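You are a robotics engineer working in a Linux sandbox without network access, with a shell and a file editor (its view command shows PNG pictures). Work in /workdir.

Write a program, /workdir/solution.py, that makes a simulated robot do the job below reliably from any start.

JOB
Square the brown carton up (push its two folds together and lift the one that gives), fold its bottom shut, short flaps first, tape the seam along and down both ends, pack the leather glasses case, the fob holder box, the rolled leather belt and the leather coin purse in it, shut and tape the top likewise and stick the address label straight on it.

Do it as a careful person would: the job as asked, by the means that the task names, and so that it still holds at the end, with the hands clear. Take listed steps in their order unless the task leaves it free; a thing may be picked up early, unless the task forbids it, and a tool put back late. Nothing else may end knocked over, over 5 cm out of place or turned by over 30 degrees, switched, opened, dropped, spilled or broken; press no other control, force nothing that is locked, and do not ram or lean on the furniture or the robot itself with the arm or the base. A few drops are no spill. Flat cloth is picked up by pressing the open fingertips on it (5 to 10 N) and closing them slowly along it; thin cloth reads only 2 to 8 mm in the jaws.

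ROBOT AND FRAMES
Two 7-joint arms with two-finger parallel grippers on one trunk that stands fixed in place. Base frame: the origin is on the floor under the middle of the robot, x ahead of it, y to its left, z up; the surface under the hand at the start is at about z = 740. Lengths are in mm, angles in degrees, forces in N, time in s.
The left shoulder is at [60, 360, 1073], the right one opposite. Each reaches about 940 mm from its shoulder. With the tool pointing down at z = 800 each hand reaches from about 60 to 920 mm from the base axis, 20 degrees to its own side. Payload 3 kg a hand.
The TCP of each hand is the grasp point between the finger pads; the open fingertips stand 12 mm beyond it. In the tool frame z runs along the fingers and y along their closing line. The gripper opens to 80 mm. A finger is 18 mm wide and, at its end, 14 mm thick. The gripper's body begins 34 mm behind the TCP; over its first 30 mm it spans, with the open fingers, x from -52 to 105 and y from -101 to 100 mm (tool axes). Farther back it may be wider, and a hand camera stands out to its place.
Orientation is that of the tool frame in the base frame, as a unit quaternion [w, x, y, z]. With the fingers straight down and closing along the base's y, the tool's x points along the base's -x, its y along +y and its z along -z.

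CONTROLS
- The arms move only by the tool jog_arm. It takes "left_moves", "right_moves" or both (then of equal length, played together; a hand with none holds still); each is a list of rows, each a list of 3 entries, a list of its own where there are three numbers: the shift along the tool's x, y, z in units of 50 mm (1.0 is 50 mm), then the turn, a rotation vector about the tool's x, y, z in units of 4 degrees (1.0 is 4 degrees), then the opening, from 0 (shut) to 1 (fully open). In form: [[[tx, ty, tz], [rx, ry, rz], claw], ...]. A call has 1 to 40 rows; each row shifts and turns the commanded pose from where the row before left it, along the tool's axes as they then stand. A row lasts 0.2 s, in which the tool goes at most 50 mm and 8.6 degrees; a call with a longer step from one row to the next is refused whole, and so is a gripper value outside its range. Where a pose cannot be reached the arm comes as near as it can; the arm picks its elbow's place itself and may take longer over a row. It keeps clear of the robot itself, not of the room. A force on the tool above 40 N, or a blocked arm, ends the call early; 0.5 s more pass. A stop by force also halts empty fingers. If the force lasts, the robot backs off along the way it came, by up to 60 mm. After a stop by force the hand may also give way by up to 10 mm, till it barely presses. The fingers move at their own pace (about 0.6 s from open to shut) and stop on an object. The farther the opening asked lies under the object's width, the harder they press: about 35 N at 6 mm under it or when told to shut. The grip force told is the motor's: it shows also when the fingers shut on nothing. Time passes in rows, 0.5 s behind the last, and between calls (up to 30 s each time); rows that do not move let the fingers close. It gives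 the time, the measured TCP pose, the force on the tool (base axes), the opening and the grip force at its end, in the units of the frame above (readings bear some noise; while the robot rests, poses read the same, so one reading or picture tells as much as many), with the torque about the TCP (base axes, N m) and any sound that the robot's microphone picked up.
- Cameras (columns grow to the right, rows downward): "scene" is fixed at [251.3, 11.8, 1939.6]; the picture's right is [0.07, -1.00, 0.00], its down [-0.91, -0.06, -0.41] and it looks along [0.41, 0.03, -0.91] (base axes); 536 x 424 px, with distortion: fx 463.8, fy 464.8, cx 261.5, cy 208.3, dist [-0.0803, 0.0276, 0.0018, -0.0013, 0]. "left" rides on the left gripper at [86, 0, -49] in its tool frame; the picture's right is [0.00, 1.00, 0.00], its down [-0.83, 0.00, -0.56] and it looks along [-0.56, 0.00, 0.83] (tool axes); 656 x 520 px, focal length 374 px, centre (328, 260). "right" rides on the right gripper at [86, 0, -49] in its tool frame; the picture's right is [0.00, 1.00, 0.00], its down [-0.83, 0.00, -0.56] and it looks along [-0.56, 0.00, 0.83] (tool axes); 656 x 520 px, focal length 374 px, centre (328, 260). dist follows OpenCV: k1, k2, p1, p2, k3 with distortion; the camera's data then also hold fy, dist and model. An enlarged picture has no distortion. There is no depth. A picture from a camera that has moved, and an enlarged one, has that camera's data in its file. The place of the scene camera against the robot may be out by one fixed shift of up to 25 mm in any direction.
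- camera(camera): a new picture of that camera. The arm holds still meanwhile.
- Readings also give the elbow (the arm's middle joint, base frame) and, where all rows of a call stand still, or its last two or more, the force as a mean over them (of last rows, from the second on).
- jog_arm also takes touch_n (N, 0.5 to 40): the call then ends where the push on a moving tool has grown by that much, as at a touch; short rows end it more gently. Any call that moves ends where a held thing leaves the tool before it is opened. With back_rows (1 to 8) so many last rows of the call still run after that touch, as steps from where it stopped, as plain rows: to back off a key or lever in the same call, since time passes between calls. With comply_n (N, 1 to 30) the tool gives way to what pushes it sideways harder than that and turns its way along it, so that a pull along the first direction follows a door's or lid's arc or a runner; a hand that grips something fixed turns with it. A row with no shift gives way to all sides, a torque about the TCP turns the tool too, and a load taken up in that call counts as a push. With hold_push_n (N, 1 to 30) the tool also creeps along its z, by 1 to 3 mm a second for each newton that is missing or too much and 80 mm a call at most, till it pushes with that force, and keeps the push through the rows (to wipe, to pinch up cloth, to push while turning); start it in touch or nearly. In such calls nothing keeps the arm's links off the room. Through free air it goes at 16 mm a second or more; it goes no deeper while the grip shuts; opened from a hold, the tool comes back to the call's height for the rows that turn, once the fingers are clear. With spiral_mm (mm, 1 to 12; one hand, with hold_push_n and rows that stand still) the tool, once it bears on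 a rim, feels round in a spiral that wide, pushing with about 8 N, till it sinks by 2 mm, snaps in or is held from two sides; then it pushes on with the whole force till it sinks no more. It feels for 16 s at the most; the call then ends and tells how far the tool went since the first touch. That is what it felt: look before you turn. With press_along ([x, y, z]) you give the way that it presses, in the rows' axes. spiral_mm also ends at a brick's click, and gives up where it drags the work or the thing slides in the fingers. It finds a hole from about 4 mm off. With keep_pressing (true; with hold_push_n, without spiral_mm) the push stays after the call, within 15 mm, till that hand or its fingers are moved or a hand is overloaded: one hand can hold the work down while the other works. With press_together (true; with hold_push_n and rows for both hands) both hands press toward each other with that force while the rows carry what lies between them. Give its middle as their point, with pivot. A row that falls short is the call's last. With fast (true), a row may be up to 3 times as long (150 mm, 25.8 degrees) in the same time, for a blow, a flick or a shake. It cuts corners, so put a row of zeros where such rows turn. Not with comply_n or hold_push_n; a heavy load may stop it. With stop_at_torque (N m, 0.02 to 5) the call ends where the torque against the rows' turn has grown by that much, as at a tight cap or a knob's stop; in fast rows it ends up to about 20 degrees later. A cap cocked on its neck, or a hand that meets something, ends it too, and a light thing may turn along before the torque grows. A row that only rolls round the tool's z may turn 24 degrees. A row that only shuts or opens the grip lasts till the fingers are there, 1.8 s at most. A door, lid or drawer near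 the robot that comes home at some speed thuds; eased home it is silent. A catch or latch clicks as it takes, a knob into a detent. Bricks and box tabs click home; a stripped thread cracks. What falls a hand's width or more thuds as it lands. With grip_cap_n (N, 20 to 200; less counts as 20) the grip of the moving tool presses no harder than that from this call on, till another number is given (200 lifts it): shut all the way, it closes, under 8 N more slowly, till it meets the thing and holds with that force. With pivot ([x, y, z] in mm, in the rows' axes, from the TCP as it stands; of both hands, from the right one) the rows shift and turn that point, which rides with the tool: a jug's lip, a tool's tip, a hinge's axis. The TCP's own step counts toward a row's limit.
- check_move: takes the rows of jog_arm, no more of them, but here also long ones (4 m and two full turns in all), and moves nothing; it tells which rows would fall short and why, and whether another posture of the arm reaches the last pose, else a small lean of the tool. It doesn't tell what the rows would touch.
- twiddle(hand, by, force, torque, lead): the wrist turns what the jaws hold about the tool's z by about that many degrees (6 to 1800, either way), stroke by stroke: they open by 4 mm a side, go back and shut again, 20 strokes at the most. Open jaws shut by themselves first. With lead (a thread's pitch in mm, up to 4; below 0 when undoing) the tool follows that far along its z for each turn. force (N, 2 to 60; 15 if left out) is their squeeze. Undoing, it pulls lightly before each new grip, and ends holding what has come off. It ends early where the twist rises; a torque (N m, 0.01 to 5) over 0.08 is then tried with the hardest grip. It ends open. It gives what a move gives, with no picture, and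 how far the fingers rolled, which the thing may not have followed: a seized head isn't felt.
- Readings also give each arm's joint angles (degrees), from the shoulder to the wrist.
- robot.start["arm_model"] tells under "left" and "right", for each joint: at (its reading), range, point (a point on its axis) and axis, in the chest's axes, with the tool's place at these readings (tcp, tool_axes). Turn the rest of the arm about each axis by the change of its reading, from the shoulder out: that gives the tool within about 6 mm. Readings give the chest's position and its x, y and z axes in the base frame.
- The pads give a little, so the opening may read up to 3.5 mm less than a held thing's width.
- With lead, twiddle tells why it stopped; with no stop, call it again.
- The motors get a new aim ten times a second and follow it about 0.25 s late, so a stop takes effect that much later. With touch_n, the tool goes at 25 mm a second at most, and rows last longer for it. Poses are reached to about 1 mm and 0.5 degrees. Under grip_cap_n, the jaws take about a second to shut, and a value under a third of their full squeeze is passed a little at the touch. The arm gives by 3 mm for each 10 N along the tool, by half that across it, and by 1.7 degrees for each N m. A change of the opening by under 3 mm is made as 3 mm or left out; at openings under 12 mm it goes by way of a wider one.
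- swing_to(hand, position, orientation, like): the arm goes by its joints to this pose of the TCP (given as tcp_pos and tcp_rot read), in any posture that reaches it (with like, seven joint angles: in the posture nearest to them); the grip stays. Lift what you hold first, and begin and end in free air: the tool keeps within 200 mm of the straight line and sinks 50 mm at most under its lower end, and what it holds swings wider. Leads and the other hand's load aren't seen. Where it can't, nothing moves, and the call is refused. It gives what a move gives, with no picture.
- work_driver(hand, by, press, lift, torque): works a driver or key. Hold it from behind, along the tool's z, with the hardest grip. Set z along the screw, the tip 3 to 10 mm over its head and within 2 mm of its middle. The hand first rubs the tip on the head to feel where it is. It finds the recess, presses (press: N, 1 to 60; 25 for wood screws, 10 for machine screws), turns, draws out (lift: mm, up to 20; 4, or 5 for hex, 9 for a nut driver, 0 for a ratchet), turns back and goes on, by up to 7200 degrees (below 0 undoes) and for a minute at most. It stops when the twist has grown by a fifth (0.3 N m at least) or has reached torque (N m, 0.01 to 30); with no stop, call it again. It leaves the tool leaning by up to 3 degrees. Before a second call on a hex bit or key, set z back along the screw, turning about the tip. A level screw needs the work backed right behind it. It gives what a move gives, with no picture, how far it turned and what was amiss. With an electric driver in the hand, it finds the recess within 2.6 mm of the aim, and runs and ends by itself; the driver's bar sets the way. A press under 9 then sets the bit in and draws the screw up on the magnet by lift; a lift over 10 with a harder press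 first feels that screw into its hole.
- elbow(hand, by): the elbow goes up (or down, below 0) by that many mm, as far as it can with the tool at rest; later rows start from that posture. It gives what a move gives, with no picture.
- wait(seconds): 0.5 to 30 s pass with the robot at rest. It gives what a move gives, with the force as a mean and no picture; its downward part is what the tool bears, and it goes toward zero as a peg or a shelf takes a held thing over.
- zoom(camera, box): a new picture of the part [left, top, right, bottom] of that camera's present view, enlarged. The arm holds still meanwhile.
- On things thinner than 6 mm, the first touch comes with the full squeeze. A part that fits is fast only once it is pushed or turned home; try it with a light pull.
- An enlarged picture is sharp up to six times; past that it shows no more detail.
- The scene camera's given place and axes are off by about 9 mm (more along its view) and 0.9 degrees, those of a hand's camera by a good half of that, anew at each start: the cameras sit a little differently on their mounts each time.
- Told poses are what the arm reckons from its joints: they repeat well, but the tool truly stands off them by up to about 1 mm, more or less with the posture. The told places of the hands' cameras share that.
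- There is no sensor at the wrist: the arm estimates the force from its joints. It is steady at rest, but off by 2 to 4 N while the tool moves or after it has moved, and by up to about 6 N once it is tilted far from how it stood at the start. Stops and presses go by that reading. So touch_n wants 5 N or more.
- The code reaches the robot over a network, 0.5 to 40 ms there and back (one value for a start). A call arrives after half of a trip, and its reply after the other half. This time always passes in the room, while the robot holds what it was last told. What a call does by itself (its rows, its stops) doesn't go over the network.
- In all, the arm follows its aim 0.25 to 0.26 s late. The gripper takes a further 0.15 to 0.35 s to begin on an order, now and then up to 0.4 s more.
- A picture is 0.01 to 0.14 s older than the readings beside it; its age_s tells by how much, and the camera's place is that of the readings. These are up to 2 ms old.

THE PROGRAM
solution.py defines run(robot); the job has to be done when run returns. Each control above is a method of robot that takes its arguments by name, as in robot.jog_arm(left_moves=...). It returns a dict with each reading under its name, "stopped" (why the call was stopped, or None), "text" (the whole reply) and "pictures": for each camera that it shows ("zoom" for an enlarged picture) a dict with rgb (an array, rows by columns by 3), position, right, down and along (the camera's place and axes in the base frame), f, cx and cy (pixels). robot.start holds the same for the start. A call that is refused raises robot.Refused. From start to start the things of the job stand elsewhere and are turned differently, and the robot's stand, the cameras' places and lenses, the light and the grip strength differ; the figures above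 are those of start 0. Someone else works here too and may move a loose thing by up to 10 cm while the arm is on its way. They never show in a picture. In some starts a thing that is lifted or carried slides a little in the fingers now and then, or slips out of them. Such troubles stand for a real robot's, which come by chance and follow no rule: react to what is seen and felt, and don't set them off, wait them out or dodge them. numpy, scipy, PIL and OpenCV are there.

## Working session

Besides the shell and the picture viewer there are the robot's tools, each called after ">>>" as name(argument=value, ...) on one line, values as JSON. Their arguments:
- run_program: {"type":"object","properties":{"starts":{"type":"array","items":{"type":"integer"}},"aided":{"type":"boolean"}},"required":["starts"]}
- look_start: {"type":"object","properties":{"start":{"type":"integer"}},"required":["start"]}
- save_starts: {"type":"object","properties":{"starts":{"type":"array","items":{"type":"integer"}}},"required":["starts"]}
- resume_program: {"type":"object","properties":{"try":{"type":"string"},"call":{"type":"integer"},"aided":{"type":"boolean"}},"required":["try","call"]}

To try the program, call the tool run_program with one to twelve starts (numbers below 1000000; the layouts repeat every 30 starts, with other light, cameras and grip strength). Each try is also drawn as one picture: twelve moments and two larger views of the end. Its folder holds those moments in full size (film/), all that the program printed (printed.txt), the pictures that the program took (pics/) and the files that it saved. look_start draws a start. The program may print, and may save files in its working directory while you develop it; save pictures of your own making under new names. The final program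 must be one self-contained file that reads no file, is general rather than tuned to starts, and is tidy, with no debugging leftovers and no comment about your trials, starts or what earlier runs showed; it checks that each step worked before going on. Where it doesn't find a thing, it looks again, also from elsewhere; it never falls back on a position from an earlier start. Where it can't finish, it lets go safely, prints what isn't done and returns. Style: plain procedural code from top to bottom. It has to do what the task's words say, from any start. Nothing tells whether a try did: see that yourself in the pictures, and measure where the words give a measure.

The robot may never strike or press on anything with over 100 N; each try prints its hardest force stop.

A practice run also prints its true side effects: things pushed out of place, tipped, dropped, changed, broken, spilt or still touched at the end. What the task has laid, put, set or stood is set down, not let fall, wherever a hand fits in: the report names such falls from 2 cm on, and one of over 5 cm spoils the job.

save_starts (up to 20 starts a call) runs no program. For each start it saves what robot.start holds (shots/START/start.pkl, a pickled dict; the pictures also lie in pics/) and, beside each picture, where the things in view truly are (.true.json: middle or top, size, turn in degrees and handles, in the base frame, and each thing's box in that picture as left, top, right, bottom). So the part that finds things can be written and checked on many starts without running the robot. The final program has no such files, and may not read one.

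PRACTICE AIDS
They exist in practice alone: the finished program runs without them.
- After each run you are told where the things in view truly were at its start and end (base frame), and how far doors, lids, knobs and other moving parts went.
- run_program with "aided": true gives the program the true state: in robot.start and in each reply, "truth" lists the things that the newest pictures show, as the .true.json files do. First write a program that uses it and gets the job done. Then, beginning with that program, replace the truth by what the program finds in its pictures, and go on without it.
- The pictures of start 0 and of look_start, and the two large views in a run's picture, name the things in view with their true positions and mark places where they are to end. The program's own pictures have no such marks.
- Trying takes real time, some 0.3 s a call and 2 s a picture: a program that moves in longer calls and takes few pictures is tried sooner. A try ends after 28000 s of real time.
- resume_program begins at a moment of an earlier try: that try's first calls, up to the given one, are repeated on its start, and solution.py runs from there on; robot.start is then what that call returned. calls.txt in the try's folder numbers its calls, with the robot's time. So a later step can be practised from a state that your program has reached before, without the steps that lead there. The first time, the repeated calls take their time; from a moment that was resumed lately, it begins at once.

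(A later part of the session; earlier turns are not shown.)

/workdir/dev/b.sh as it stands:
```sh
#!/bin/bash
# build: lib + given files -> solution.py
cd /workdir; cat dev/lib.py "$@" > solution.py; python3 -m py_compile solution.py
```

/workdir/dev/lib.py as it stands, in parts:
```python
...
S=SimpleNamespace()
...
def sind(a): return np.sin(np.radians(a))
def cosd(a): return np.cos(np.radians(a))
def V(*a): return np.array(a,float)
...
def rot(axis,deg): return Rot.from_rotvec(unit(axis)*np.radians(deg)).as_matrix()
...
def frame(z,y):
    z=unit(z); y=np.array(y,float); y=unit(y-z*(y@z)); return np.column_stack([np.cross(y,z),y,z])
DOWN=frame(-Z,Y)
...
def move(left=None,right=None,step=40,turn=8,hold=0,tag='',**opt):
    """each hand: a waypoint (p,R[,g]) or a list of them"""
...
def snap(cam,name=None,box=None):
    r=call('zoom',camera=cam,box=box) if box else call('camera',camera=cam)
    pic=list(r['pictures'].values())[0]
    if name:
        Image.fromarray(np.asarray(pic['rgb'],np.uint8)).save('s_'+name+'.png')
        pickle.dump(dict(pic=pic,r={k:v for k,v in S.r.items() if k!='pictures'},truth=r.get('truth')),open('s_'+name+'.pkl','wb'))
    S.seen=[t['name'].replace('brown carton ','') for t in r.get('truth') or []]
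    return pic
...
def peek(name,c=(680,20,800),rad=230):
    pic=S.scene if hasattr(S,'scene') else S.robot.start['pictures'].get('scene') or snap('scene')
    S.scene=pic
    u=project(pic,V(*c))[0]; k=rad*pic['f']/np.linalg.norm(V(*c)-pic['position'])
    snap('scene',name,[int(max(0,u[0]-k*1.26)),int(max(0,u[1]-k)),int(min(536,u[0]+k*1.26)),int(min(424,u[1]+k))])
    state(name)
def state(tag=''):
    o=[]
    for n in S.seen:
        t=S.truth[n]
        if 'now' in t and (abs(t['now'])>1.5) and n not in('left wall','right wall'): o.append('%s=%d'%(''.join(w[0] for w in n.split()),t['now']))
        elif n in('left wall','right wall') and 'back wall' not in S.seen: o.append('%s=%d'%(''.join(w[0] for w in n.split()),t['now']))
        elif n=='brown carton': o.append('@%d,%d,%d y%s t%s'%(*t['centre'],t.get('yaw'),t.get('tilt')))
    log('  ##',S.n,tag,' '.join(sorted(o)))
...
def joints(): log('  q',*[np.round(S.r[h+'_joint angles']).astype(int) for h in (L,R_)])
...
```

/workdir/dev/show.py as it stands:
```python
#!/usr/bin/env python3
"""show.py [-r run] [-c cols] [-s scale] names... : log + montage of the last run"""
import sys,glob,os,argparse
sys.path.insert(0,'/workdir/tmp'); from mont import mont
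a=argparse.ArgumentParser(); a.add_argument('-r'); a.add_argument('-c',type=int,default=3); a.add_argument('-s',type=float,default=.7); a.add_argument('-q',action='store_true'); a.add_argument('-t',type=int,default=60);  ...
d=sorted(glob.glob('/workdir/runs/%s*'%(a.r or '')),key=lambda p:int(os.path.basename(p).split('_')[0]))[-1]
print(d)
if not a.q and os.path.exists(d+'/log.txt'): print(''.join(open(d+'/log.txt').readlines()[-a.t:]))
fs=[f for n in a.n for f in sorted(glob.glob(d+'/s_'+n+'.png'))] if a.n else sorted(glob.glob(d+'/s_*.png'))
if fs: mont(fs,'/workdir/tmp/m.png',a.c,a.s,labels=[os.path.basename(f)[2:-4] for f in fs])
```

>>> resume_program(try="028_start27", call=106, aided=true)

```text
start 27: the program ran to its end; ended at 246 s after 18 calls; force stops 0; side effects: none; picture: runs/029_start27/film.png
truly, at the start (base frame, mm): brown carton middle [730.0, 90.0, 742.0], turned -90.0 degrees; leather glasses case middle [825.0, 335.0, 761.0], turned -93.0 degrees; brown carton inside top [688.0, 90.0, 813.0], turned -90.0 degrees; fob holder box middle [730.0, 335.0, 763.0], turned -86.0 degrees; rolled leather belt middle [635.0, 385.0, 760.0], turned 120.0 degrees; leather coin purse middle [638.0, 285.0, 757.0], turned -2.0 degrees; address label middle [774.0, -405.0, 815.0], turned -90.0 degrees; brown carton right bottom flap middle [651.0, -80.0, 744.0], turned to -0.0 degrees (shut 90.0, open 0.0); brown carton back bottom flap middle [647.0, -50.0, 751.0], turned to 0.0 degrees (shut 90.0, open 0.0); red tape gun middle [740.0, -249.0, 769.0], turned 0.0 degrees; brown carton back wall middle [731.0, -50.0, 751.0], turned to 178.0 degrees (shut 90.0, open 0.0); brown carton back top flap middle [814.0, -50.0, 751.0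], turned to 0.0 degrees (shut 90.0, open 0.0); brown carton left bottom flap middle [651.0, 120.0, 748.0], turned to 0.0 degrees (shut 90.0, open 0.0); brown carton front bottom flap middle [647.0, 90.0, 742.0], turned to 0.0 degrees (shut 90.0, open 0.0); label feeder middle [800.0, -405.0, 777.0], turned -90.0 degrees; order board middle [730.0, 335.0, 743.0], turned -90.0 degrees
truly, at the end (base frame, mm): brown carton middle [708.0, 73.0, 859.0], turned 151.0 degrees; leather glasses case middle [825.0, 335.0, 761.0], turned -93.0 degrees; brown carton inside top [673.0, 10.0, 901.0], turned 151.0 degrees; fob holder box middle [730.0, 335.0, 763.0], turned -86.0 degrees; leather coin purse middle [638.0, 285.0, 757.0], turned -2.0 degrees; address label middle [774.0, -405.0, 815.0], turned -90.0 degrees; brown carton back bottom flap middle [635.0, -57.0, 942.0], turned to -8.7 degrees (shut 90.0, open 0.0); red tape gun middle [740.0, -250.0, 769.0], turned 0.0 degrees; brown carton left bottom flap middle [733.0, -22.0, 916.0], turned to 68.9 degrees (shut 90.0, open 0.0); brown carton right bottom flap middle [612.0, 44.0, 918.0], turned to 65.5 degrees (shut 90.0, open 0.0); brown carton left wall middle [762.0, -39.0, 859.0], turned to 89.4 degrees (shut 90.0, open 0.0); brown carton right wall middle [583.0, 60.0, 859.0], turned to 89.4 degrees (shut 90.0, open 0.0); brown carton front bottom flap middle [708.0, 73.0, 943.0], turned to 0.9 degrees (shut 90.0, open 0.0); brown carton back wall middle [637.0, -52.0, 859.0], turned to 90.6 degrees (shut 90.0, open 0.0); label feeder middle [800.0, -405.0, 777.0], turned -90.0 degrees; brown carton left top flap middle [762.0, -39.0, 779.0], turned to -0.4 degrees (shut 90.0, open 0.0)
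truly, parts that move: brown carton right bottom flap turns from 90 (shut) to 0 (open) degrees: -0 at the start, -0 to 127.6 on the way, 65.5 at the end; brown carton back bottom flap turns from 90 (shut) to 0 (open) degrees: 0 at the start, -13 to 0 on the way, -8.7 at the end; brown carton back wall turns from 90 (shut) to 0 (open) degrees: 178 at the start, 86 to 178 on the way, 90.6 at the end; brown carton back top flap turns from 90 (shut) to 0 (open) degrees: 0 at the start, -0.1 to 1 on the way, 0.9 at the end; brown carton left bottom flap turns from 90 (shut) to 0 (open) degrees: 0 at the start, 0 to 133.5 on the way, 68.9 at the end; brown carton front bottom flap turns from 90 (shut) to 0 (open) degrees: 0 at the start, 0 to 0.9 on the way, 0.9 at the end; brown carton right wall turns from 90 (shut) to 0 (open) degrees: 94 at the start, 89.4 to 94 on the way, 89.4 at the end; brown carton left wall turns from 90 (shut) to 0 (open) degrees: 94 at the start, 89.4 to 94 on the way, 89.4 at the end
```

```bash
cd /workdir; python3 dev/show.py -c 3 -s .6
```

```text
/workdir/runs/029_start27
  ## 2 0 @708,72,859 y151.0 t90 bbf=-8 bw=90
3 swing r [ 12.   8.   0. 110.   0.  62. -48.] 
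4 swing l [  4. -14.   3. 136.   1.  58. -83.] 
[673.    9.5   0. ] [ 0.9 -0.5 -0. ]
  q [ 16   1  14 124   0  55 -89] [ 24  51   0  49 -12  71 -34]
6 start l (524 91 975) e(-1 -0 0|0) F(1 1 2) o80
6 start r (816 -70 986) e(-1 0 -0|0) F(1 -1 -1) o80
7 f l (539 83 972) e(-1 0 1|0) F(-0 2 4) o80
7 f r (802 -62 984) e(0 -0 1|0) F(4 1 1) o80
8 f l (555 74 949) e(-0 -0 4|1) F(1 2 8) o80
8 f r (790 -56 958) e(1 -1 6|1) F(3 -4 10) o79
9 f l (567 68 921) e(0 -1 3|1) F(4 1 5) o80
9 f r (778 -48 920) e(-1 1 2|0) F(2 -1 5) o80
  ## 10 2 @707,74,859 y151.0 t90 bbf=-8 bw=90 lbf=84 rbf=81
11 f l (572 65 903) e(0 -0 3|1) F(-0 1 8) o80
11 f r (774 -46 904) e(-0 0 4|0) F(3 -1 6) o80
  ## 12 3a @707,74,859 y151.0 t90 bbf=-8 bw=90 lbf=120 rbf=114
13 f l (573 64 894) e(1 -1 3|1) F(2 1 6) o80
13 f r (773 -45 894) e(-0 1 2|0) F(3 1 4) o80
  ## 14 3 @707,74,859 y151.0 t90 bbf=-8 bw=90 lbf=133 rbf=127
  ## 18 4 @708,73,859 y151.0 t90 bbf=-8 bw=90 lbf=68 rbf=65
```

View /workdir/tmp/m.png

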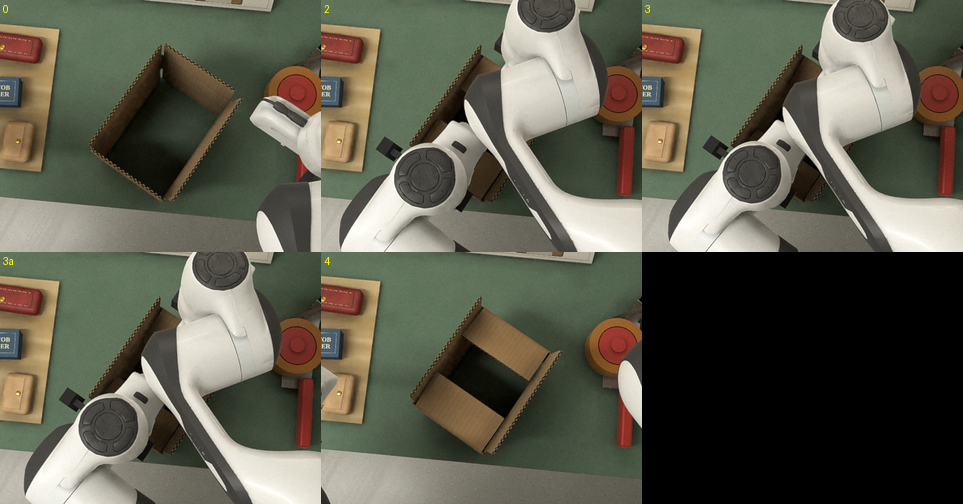

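```bash
cd /workdir; cat > dev/e7.py <<'E'
def box_truth():
    t=S.truth['brown carton']; w=S.truth['back wall']
    a,b=V(*t['centre']),V(*w['centre']); s=rot(Z,t['yaw'])@X
    if s[0]<0: s=-s
    M=(a+b)/2; return V(M[0],M[1],0),s,np.cross(Z,s)
def main():
    peek('0')
    M,s,w=box_truth(); H=907
    def long(e,u,h,lean=30):
        z=-Z*cosd(lean)-e*w*sind(lean); R=frame(z,e*s)
        return M+e*w*(70-u)+Z*(H+h)-R@V(0,0,12),R,0
    def both(u,h): return dict(left=long(1,u,h),right=long(-1,u,h))
    def arc(a,r): return r*sind(a)-12*cosd(a),r*cosd(a)+8*sind(a)
    move(**both(-45,110)); move(**both(-30,60),tag='start'); joints()
    S.strict=False
    for a,r in ((0,60),(15,57),(30,54),(50,50),(70,46),(90,42)):
        ok=move(**both(*arc(a,r)),step=4,tag='f%d'%a,hold=2); snap('scene'); state()
        if not ok: break
    peek('1')
    S.strict=True
    move(**both(20,50),step=8); move(**both(-60,120)); peek('2')
    R=frame(-Z*cosd(20)+s*sind(20),w)
    P=lambda h:(M-s*60+Z*(H+h)-R@V(0,0,12),R,.6)
    move(left=P(110),right=((600,-260,1000),DOWN)); move(left=P(60)); move(left=P(5),step=5,tag='hold',hold=2); peek('3')
E
dev/b.sh dev/e7.py; tail -1 runs/029_start27/calls.txt
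```

```text
124 246.0 s zoom
```

>>> resume_program(try="029_start27", call=124, aided=true)

```text
start 27: the program ran to its end; ended at 256 s after 13 calls; force stops 2, the hardest at 50 N; side effects: carton back bottom is still touched; carton front bottom is still touched; picture: runs/030_start27/film.png
truly, at the start (base frame, mm): brown carton middle [730.0, 90.0, 742.0], turned -90.0 degrees; leather glasses case middle [825.0, 335.0, 761.0], turned -93.0 degrees; brown carton inside top [688.0, 90.0, 813.0], turned -90.0 degrees; fob holder box middle [730.0, 335.0, 763.0], turned -86.0 degrees; rolled leather belt middle [635.0, 385.0, 760.0], turned 120.0 degrees; leather coin purse middle [638.0, 285.0, 757.0], turned -2.0 degrees; address label middle [774.0, -405.0, 815.0], turned -90.0 degrees; brown carton right bottom flap middle [651.0, -80.0, 744.0], turned to -0.0 degrees (shut 90.0, open 0.0); brown carton back bottom flap middle [647.0, -50.0, 751.0], turned to 0.0 degrees (shut 90.0, open 0.0); red tape gun middle [740.0, -249.0, 769.0], turned 0.0 degrees; brown carton back wall middle [731.0, -50.0, 751.0], turned to 178.0 degrees (shut 90.0, open 0.0); brown carton back top flap middle [814.0, -50.0, 751.0], turned to 0.0 degrees (shut 90.0, open 0.0); brown carton left bottom flap middle [651.0, 120.0, 748.0], turned to 0.0 degrees (shut 90.0, open 0.0); brown carton front bottom flap middle [647.0, 90.0, 742.0], turned to 0.0 degrees (shut 90.0, open 0.0); label feeder middle [800.0, -405.0, 777.0], turned -90.0 degrees; order board middle [730.0, 335.0, 743.0], turned -90.0 degrees
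truly, at the end (base frame, mm): brown carton middle [710.0, 80.0, 859.0], turned 152.0 degrees; leather glasses case middle [825.0, 335.0, 761.0], turned -93.0 degrees; brown carton inside top [676.0, 17.0, 901.0], turned 152.0 degrees; fob holder box middle [730.0, 335.0, 763.0], turned -86.0 degrees; rolled leather belt middle [635.0, 385.0, 760.0], turned 120.0 degrees; leather coin purse middle [638.0, 285.0, 757.0], turned -2.0 degrees; address label middle [774.0, -405.0, 815.0], turned -90.0 degrees; brown carton back bottom flap middle [644.0, -43.0, 943.0], turned to 6.9 degrees (shut 90.0, open 0.0); brown carton front bottom flap middle [708.0, 76.0, 943.0], turned to 6.9 degrees (shut 90.0, open 0.0); brown carton back wall middle [642.0, -47.0, 859.0], turned to 90.1 degrees (shut 90.0, open 0.0); brown carton left bottom flap middle [736.0, -16.0, 916.0], turned to 68.8 degrees (shut 90.0, open 0.0); brown carton right bottom flap middle [615.0, 50.0, 918.0], turned to 65.7 degrees (shut 90.0, open 0.0); brown carton left wall middle [766.0, -32.0, 859.0], turned to 89.9 degrees (shut 90.0, open 0.0); brown carton right wall middle [586.0, 65.0, 859.0], turned to 89.9 degrees (shut 90.0, open 0.0); brown carton back top flap middle [642.0, -47.0, 775.0], turned to -0.6 degrees (shut 90.0, open 0.0); brown carton front top flap middle [710.0, 79.0, 775.0], turned to 1.2 degrees (shut 90.0, open 0.0)
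truly, parts that move: brown carton right bottom flap turns from 90 (shut) to 0 (open) degrees: -0 at the start, -0 to 127.6 on the way, 65.7 at the end; brown carton back bottom flap turns from 90 (shut) to 0 (open) degrees: 0 at the start, -8.7 to 7.1 on the way, 6.9 at the end; brown carton back wall turns from 90 (shut) to 0 (open) degrees: 178 at the start, 90 to 178 on the way, 90.1 at the end; brown carton back top flap turns from 90 (shut) to 0 (open) degrees: 0 at the start, -0.9 to 0.9 on the way, -0.6 at the end; brown carton left bottom flap turns from 90 (shut) to 0 (open) degrees: 0 at the start, 0 to 133.5 on the way, 68.8 at the end; brown carton front bottom flap turns from 90 (shut) to 0 (open) degrees: 0 at the start, 0 to 7.4 on the way, 6.9 at the end; brown carton left wall turns from 90 (shut) to 0 (open) degrees: 90 at the start, 87.7 to 90 on the way, 89.9 at the end; brown carton right wall turns from 90 (shut) to 0 (open) degrees: 90 at the start, 87.7 to 90 on the way, 89.9 at the end
```

```bash
cd /workdir; python3 dev/show.py -c 3 -s .6 1 2 3 fail
```

```text
/workdir/runs/030_start27
  ## 2 0 @708,73,859 y151.0 t90 bbf=-8 bw=90 lbf=68 rbf=65
4 start l (724 103 977) e(0 -0 -1|0) F(0 -0 2) o0
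4 start r (622 -82 977) e(1 1 -0|0) F(3 0 -0) o0
  q [   6   40   12   76   22   74 -112] [  5  13  21 124  34  22 -66]
5 f0 l (715 88 978) e(0 0 0|0) F(3 1 -1) o0
5 f0 r (630 -67 977) e(-0 -0 -0|0) F(2 -3 -1) o0
  ## 6  @709,75,859 y151.0 t89 bbf=-4 bw=92 fbf=2 lbf=68 rbf=65
7 f15 l (712 81 976) e(4 7 1|0) F(7 12 3) o0
7 f15 r (636 -58 975) e(-1 -5 1|0) F(-4 -12 2) o0
  ## 8  @707,76,859 y151.0 t90 bbf=6 bw=90 fbf=7 ftf=2 lbf=68 rbf=65
9 f30 l (715 85 973) e(14 23 5|2) F(2 2 2) o0
9 f30 r (643 -58 969) e(-1 -17 0|1) F(-0 -4 1) o10
    ! stopped in row 5 (right hand): the force on the tool passed its limit at 44 N (the readings are from after the []
  ## 10  @710,79,859 y151.0 t90 bbf=7 bw=90 fbf=6 lbf=68 rbf=65
  ## 11 1 @710,79,859 y151.0 t90 bbf=7 bw=90 fbf=6 lbf=68 rbf=65
12  l (714 86 973) e(14 27 6|2) F(5 6 1) o0
12  r (644 -58 969) e(-2 -19 2|1) F(-0 -4 1) o0
    ! stopped in row 4 (right hand): the force on the tool passed its limit at 50 N (the readings are from after the []
{'left': array([   7.,   38.,   12.,   80.,   22.,   69., -110.]), 'right': array([  8.,  18.,  19., 119.,  29.,  22., -60.])}
  ## 13 fail @710,80,859 y152.0 t90 bbf=6 bw=90 fbf=6 lbf=68 rbf=65
```

View /workdir/tmp/m.png

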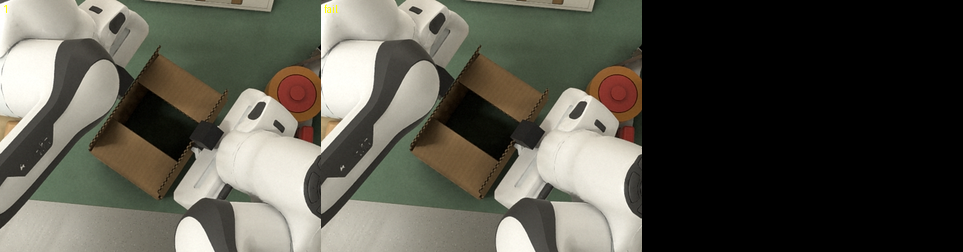

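```bash
cd /workdir; ls; ls dev runs
```

```text
__pycache__
dev
pics
runs
shots
solution.py
start0
tmp
dev:
b.sh
e1.py
e2.py
e3.py
e4.py
e4b.py
e5.py
e6.py
e7.py
geo.py
kin.py
lib.py
show.py

runs:
003_start27
004_start27
005_start27
006_start27
007_start27
008_start27
009_start27
010_start27
011_start27
012_start27
013_start27
014_start27
015_start27
016_start27
017_start27
018_start27
019_start27
020_start27
021_start27
022_start27
023_start27
024_start27
025_start27
026_start27
027_start27
028_start27
029_start27
030_start27
```

```bash
cd /workdir; cat dev/lib.py; cat dev/b.sh; cat dev/show.py
```

```text
import numpy as np, time, pickle
from types import SimpleNamespace
from scipy.spatial.transform import Rotation as Rot
from PIL import Image
np.set_printoptions(precision=1,suppress=True,linewidth=160)
S=SimpleNamespace()
X,Y,Z=np.eye(3)
L,R_='left','right'
class Stop(Exception): pass
def sind(a): return np.sin(np.radians(a))
def cosd(a): return np.cos(np.radians(a))
def V(*a): return np.array(a,float)
def unit(v):
    v=np.array(v,float); return v/np.linalg.norm(v)
def rot(axis,deg): return Rot.from_rotvec(unit(axis)*np.radians(deg)).as_matrix()
def rotvec(R): return np.degrees(Rot.from_matrix(R).as_rotvec())
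def frame(z,y):
    z=unit(z); y=np.array(y,float); y=unit(y-z*(y@z)); return np.column_stack([np.cross(y,z),y,z])
DOWN=frame(-Z,Y)
def pose(h):
    q=S.r[h+'_tcp_rot']
    return V(*S.r[h+'_tcp_pos']),Rot.from_quat([q[1],q[2],q[3],q[0]]).as_matrix()
def force(h): return V(*S.r[h+'_wrist_force'])
def begin(robot):
    S.robot=robot; S.r=robot.start; S.truth={}; S.n=0; S.log=open('log.txt','w'); S.track=True; S.strict=True
    S.cmd={h:pose(h) for h in (L,R_)}
    S.grip={h:min(1,S.r[h+'_opening']/80) for h in (L,R_)}
    for h in (L,R_):
        if S.r[h+'_gripper_force']>5: S.grip[h]=0
    note(S.r)
def log(*a):
    print(*a,file=S.log); S.log.flush()
def note(r):
    for t in r.get('truth') or []: S.truth[t['name'].replace('brown carton ','')]=t
def call(name,**kw):
    r=getattr(S.robot,name)(**kw); S.n+=1
    if 'left_tcp_pos' in r: S.r=r
    note(r)
    return r
def rows_to(p0,R0,p1,R1,g0,g1,n):
    rv=rotvec(R0.T@R1); out=[]
    for i in range(n):
        Ri=R0@Rot.from_rotvec(np.radians(rv)*i/n).as_matrix()
        out.append([list(Ri.T@(p1-p0)/n/50),list(rv/n/4),float(g1)])
    return out
def move(left=None,right=None,step=40,turn=8,hold=0,tag='',**opt):
    """each hand: a waypoint (p,R[,g]) or a list of them"""
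    ways={h:(w if isinstance(w,list) else [w]) for h,w in ((L,left),(R_,right)) if w is not None}
    cur={h:(*S.cmd[h],S.grip[h]) for h in ways}; rows={h:[] for h in ways}
    for k in range(max(map(len,ways.values()))):
        nxt={}
        for h,w in ways.items():
            e=w[min(k,len(w)-1)]
            nxt[h]=(cur[h][0] if e[0] is None else V(*e[0]),cur[h][1] if e[1] is None else e[1],e[2] if len(e)>2 else cur[h][2])
        n=int(max(1,*[np.ceil(max(np.linalg.norm(nxt[h][0]-cur[h][0])/step,np.linalg.norm(rotvec(cur[h][1].T@nxt[h][1]))/turn)-1e-6) for h in ways]))
        for h in ways: rows[h]+=rows_to(*cur[h][:2],*nxt[h][:2],cur[h][2],nxt[h][2],n)
        cur=nxt
    for h in ways: rows[h]+=[[[0,0,0],[0,0,0],float(cur[h][2])]]*hold
    N=len(next(iter(rows.values()))); ok=True
    for i in range(0,N,40):
        r=call('jog_arm',**{h+'_moves':rows[h][i:i+40] for h in ways},**opt)
        odd=[l[:150] for l in r['text'].split('\n') if not l.startswith(('t:','left_','right_','chest','left joints','right joints','stopped in','stops so'))]
        if r['stopped'] or 'out of reach' in r['text']: ok=False; break
    for h in ways:
        S.grip[h]=cur[h][2]
        S.cmd[h]=cur[h][:2] if ok and S.track and not ({'comply_n','hold_push_n'}&set(opt)) else pose(h)
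        p,R=pose(h)
        e=p-cur[h][0]; ea=np.linalg.norm(rotvec(R@cur[h][1].T))
        if tag or not ok or np.linalg.norm(e)>20: log('%d %s %s (%.0f %.0f %.0f) e(%.0f %.0f %.0f|%.0f) F(%.0f %.0f %.0f) o%.0f'%(S.n,tag,h[0],*p,*e,ea,*force(h),r[h+'_opening']))
    if (r['stopped'] and 'touch_n' not in opt) or odd: log('    !',(r['stopped'] or '')[:110],odd)
    if not ok and S.strict and not ('touch_n' in opt and r['stopped']):
        log({h:np.round(S.r[h+'_joint angles']) for h in ways}); peek('fail'); raise Stop()
    return ok
def go(h,p=None,R=None,g=None,**kw):
    return move(**{h:(p,R) if g is None else (p,R,g)},**kw)
def shift(h,d,**kw): return go(h,S.cmd[h][0]+V(*d),**kw)
def grip(h,g,**kw): return go(h,None,None,g,**kw)
CAMR=Rot.from_matrix(np.column_stack([[0,1,0],[-.8272,0,-.562],[-.562,0,.8272]])).as_matrix()
def view(cam,target,up):
    a=unit(V(*target)-cam); d=-V(*up); d=unit(d-a*(d@a))
    R=np.column_stack([np.cross(d,a),d,a])@CAMR.T
    return V(*cam)-R@V(86,0,-49),R
def snap(cam,name=None,box=None):
    r=call('zoom',camera=cam,box=box) if box else call('camera',camera=cam)
    pic=list(r['pictures'].values())[0]
    if name:
        Image.fromarray(np.asarray(pic['rgb'],np.uint8)).save('s_'+name+'.png')
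        pickle.dump(dict(pic=pic,r={k:v for k,v in S.r.items() if k!='pictures'},truth=r.get('truth')),open('s_'+name+'.pkl','wb'))
    S.seen=[t['name'].replace('brown carton ','') for t in r.get('truth') or []]
    return pic
def project(pic,P):
    d=np.atleast_2d(P)-pic['position']; z=d@pic['along']
    return np.column_stack([pic['cx']+pic['f']*(d@pic['right'])/z,pic['cy']+pic['f']*(d@pic['down'])/z])
def peek(name,c=(680,20,800),rad=230):
    pic=S.scene if hasattr(S,'scene') else S.robot.start['pictures'].get('scene') or snap('scene')
    S.scene=pic
    u=project(pic,V(*c))[0]; k=rad*pic['f']/np.linalg.norm(V(*c)-pic['position'])
    snap('scene',name,[int(max(0,u[0]-k*1.26)),int(max(0,u[1]-k)),int(min(536,u[0]+k*1.26)),int(min(424,u[1]+k))])
    state(name)
def state(tag=''):
    o=[]
    for n in S.seen:
        t=S.truth[n]
        if 'now' in t and (abs(t['now'])>1.5) and n not in('left wall','right wall'): o.append('%s=%d'%(''.join(w[0] for w in n.split()),t['now']))
        elif n in('left wall','right wall') and 'back wall' not in S.seen: o.append('%s=%d'%(''.join(w[0] for w in n.split()),t['now']))
        elif n=='brown carton': o.append('@%d,%d,%d y%s t%s'%(*t['centre'],t.get('yaw'),t.get('tilt')))
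    log('  ##',S.n,tag,' '.join(sorted(o)))
def zoomat(h,P,name,w):
    pic=snap(h); u=np.clip(project(pic,P)[0],[w+1,w+1],[655-w,519-w]); return snap(h,name,[int(u[0]-w),int(u[1]-w*.79),int(u[0]+w),int(u[1]+w*.79)])

def swing(h,p,R,like=None):
    q=Rot.from_matrix(R).as_quat()
    kw=dict(like=[float(a) for a in like]) if like is not None else {}
    r=call('swing_to',hand=h,position=[float(a) for a in p],orientation=[float(q[3]),*map(float,q[:3])],**kw)
    S.cmd[h]=(V(*p),R); log(S.n,'swing',h[0],np.round(r[h+'_joint angles']),r['stopped'] or '')
def joints(): log('  q',*[np.round(S.r[h+'_joint angles']).astype(int) for h in (L,R_)])
def run(robot):
    begin(robot)
    try: main()
    except Stop: pass
#!/bin/bash
# build: lib + given files -> solution.py
cd /workdir; cat dev/lib.py "$@" > solution.py; python3 -m py_compile solution.py
#!/usr/bin/env python3
"""show.py [-r run] [-c cols] [-s scale] names... : log + montage of the last run"""
import sys,glob,os,argparse
sys.path.insert(0,'/workdir/tmp'); from mont import mont
a=argparse.ArgumentParser(); a.add_argument('-r'); a.add_argument('-c',type=int,default=3); a.add_argument('-s',type=float,default=.7); a.add_argument('-q',action='store_true'); a.add_argument('-t',type=int,default=60); a.add_argument('n',nargs='*'); a=a.parse_args()
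d=sorted(glob.glob('/workdir/runs/%s*'%(a.r or '')),key=lambda p:int(os.path.basename(p).split('_')[0]))[-1]
print(d)
if not a.q and os.path.exists(d+'/log.txt'): print(''.join(open(d+'/log.txt').readlines()[-a.t:]))
fs=[f for n in a.n for f in sorted(glob.glob(d+'/s_'+n+'.png'))] if a.n else sorted(glob.glob(d+'/s_*.png'))
if fs: mont(fs,'/workdir/tmp/m.png',a.c,a.s,labels=[os.path.basename(f)[2:-4] for f in fs])
```

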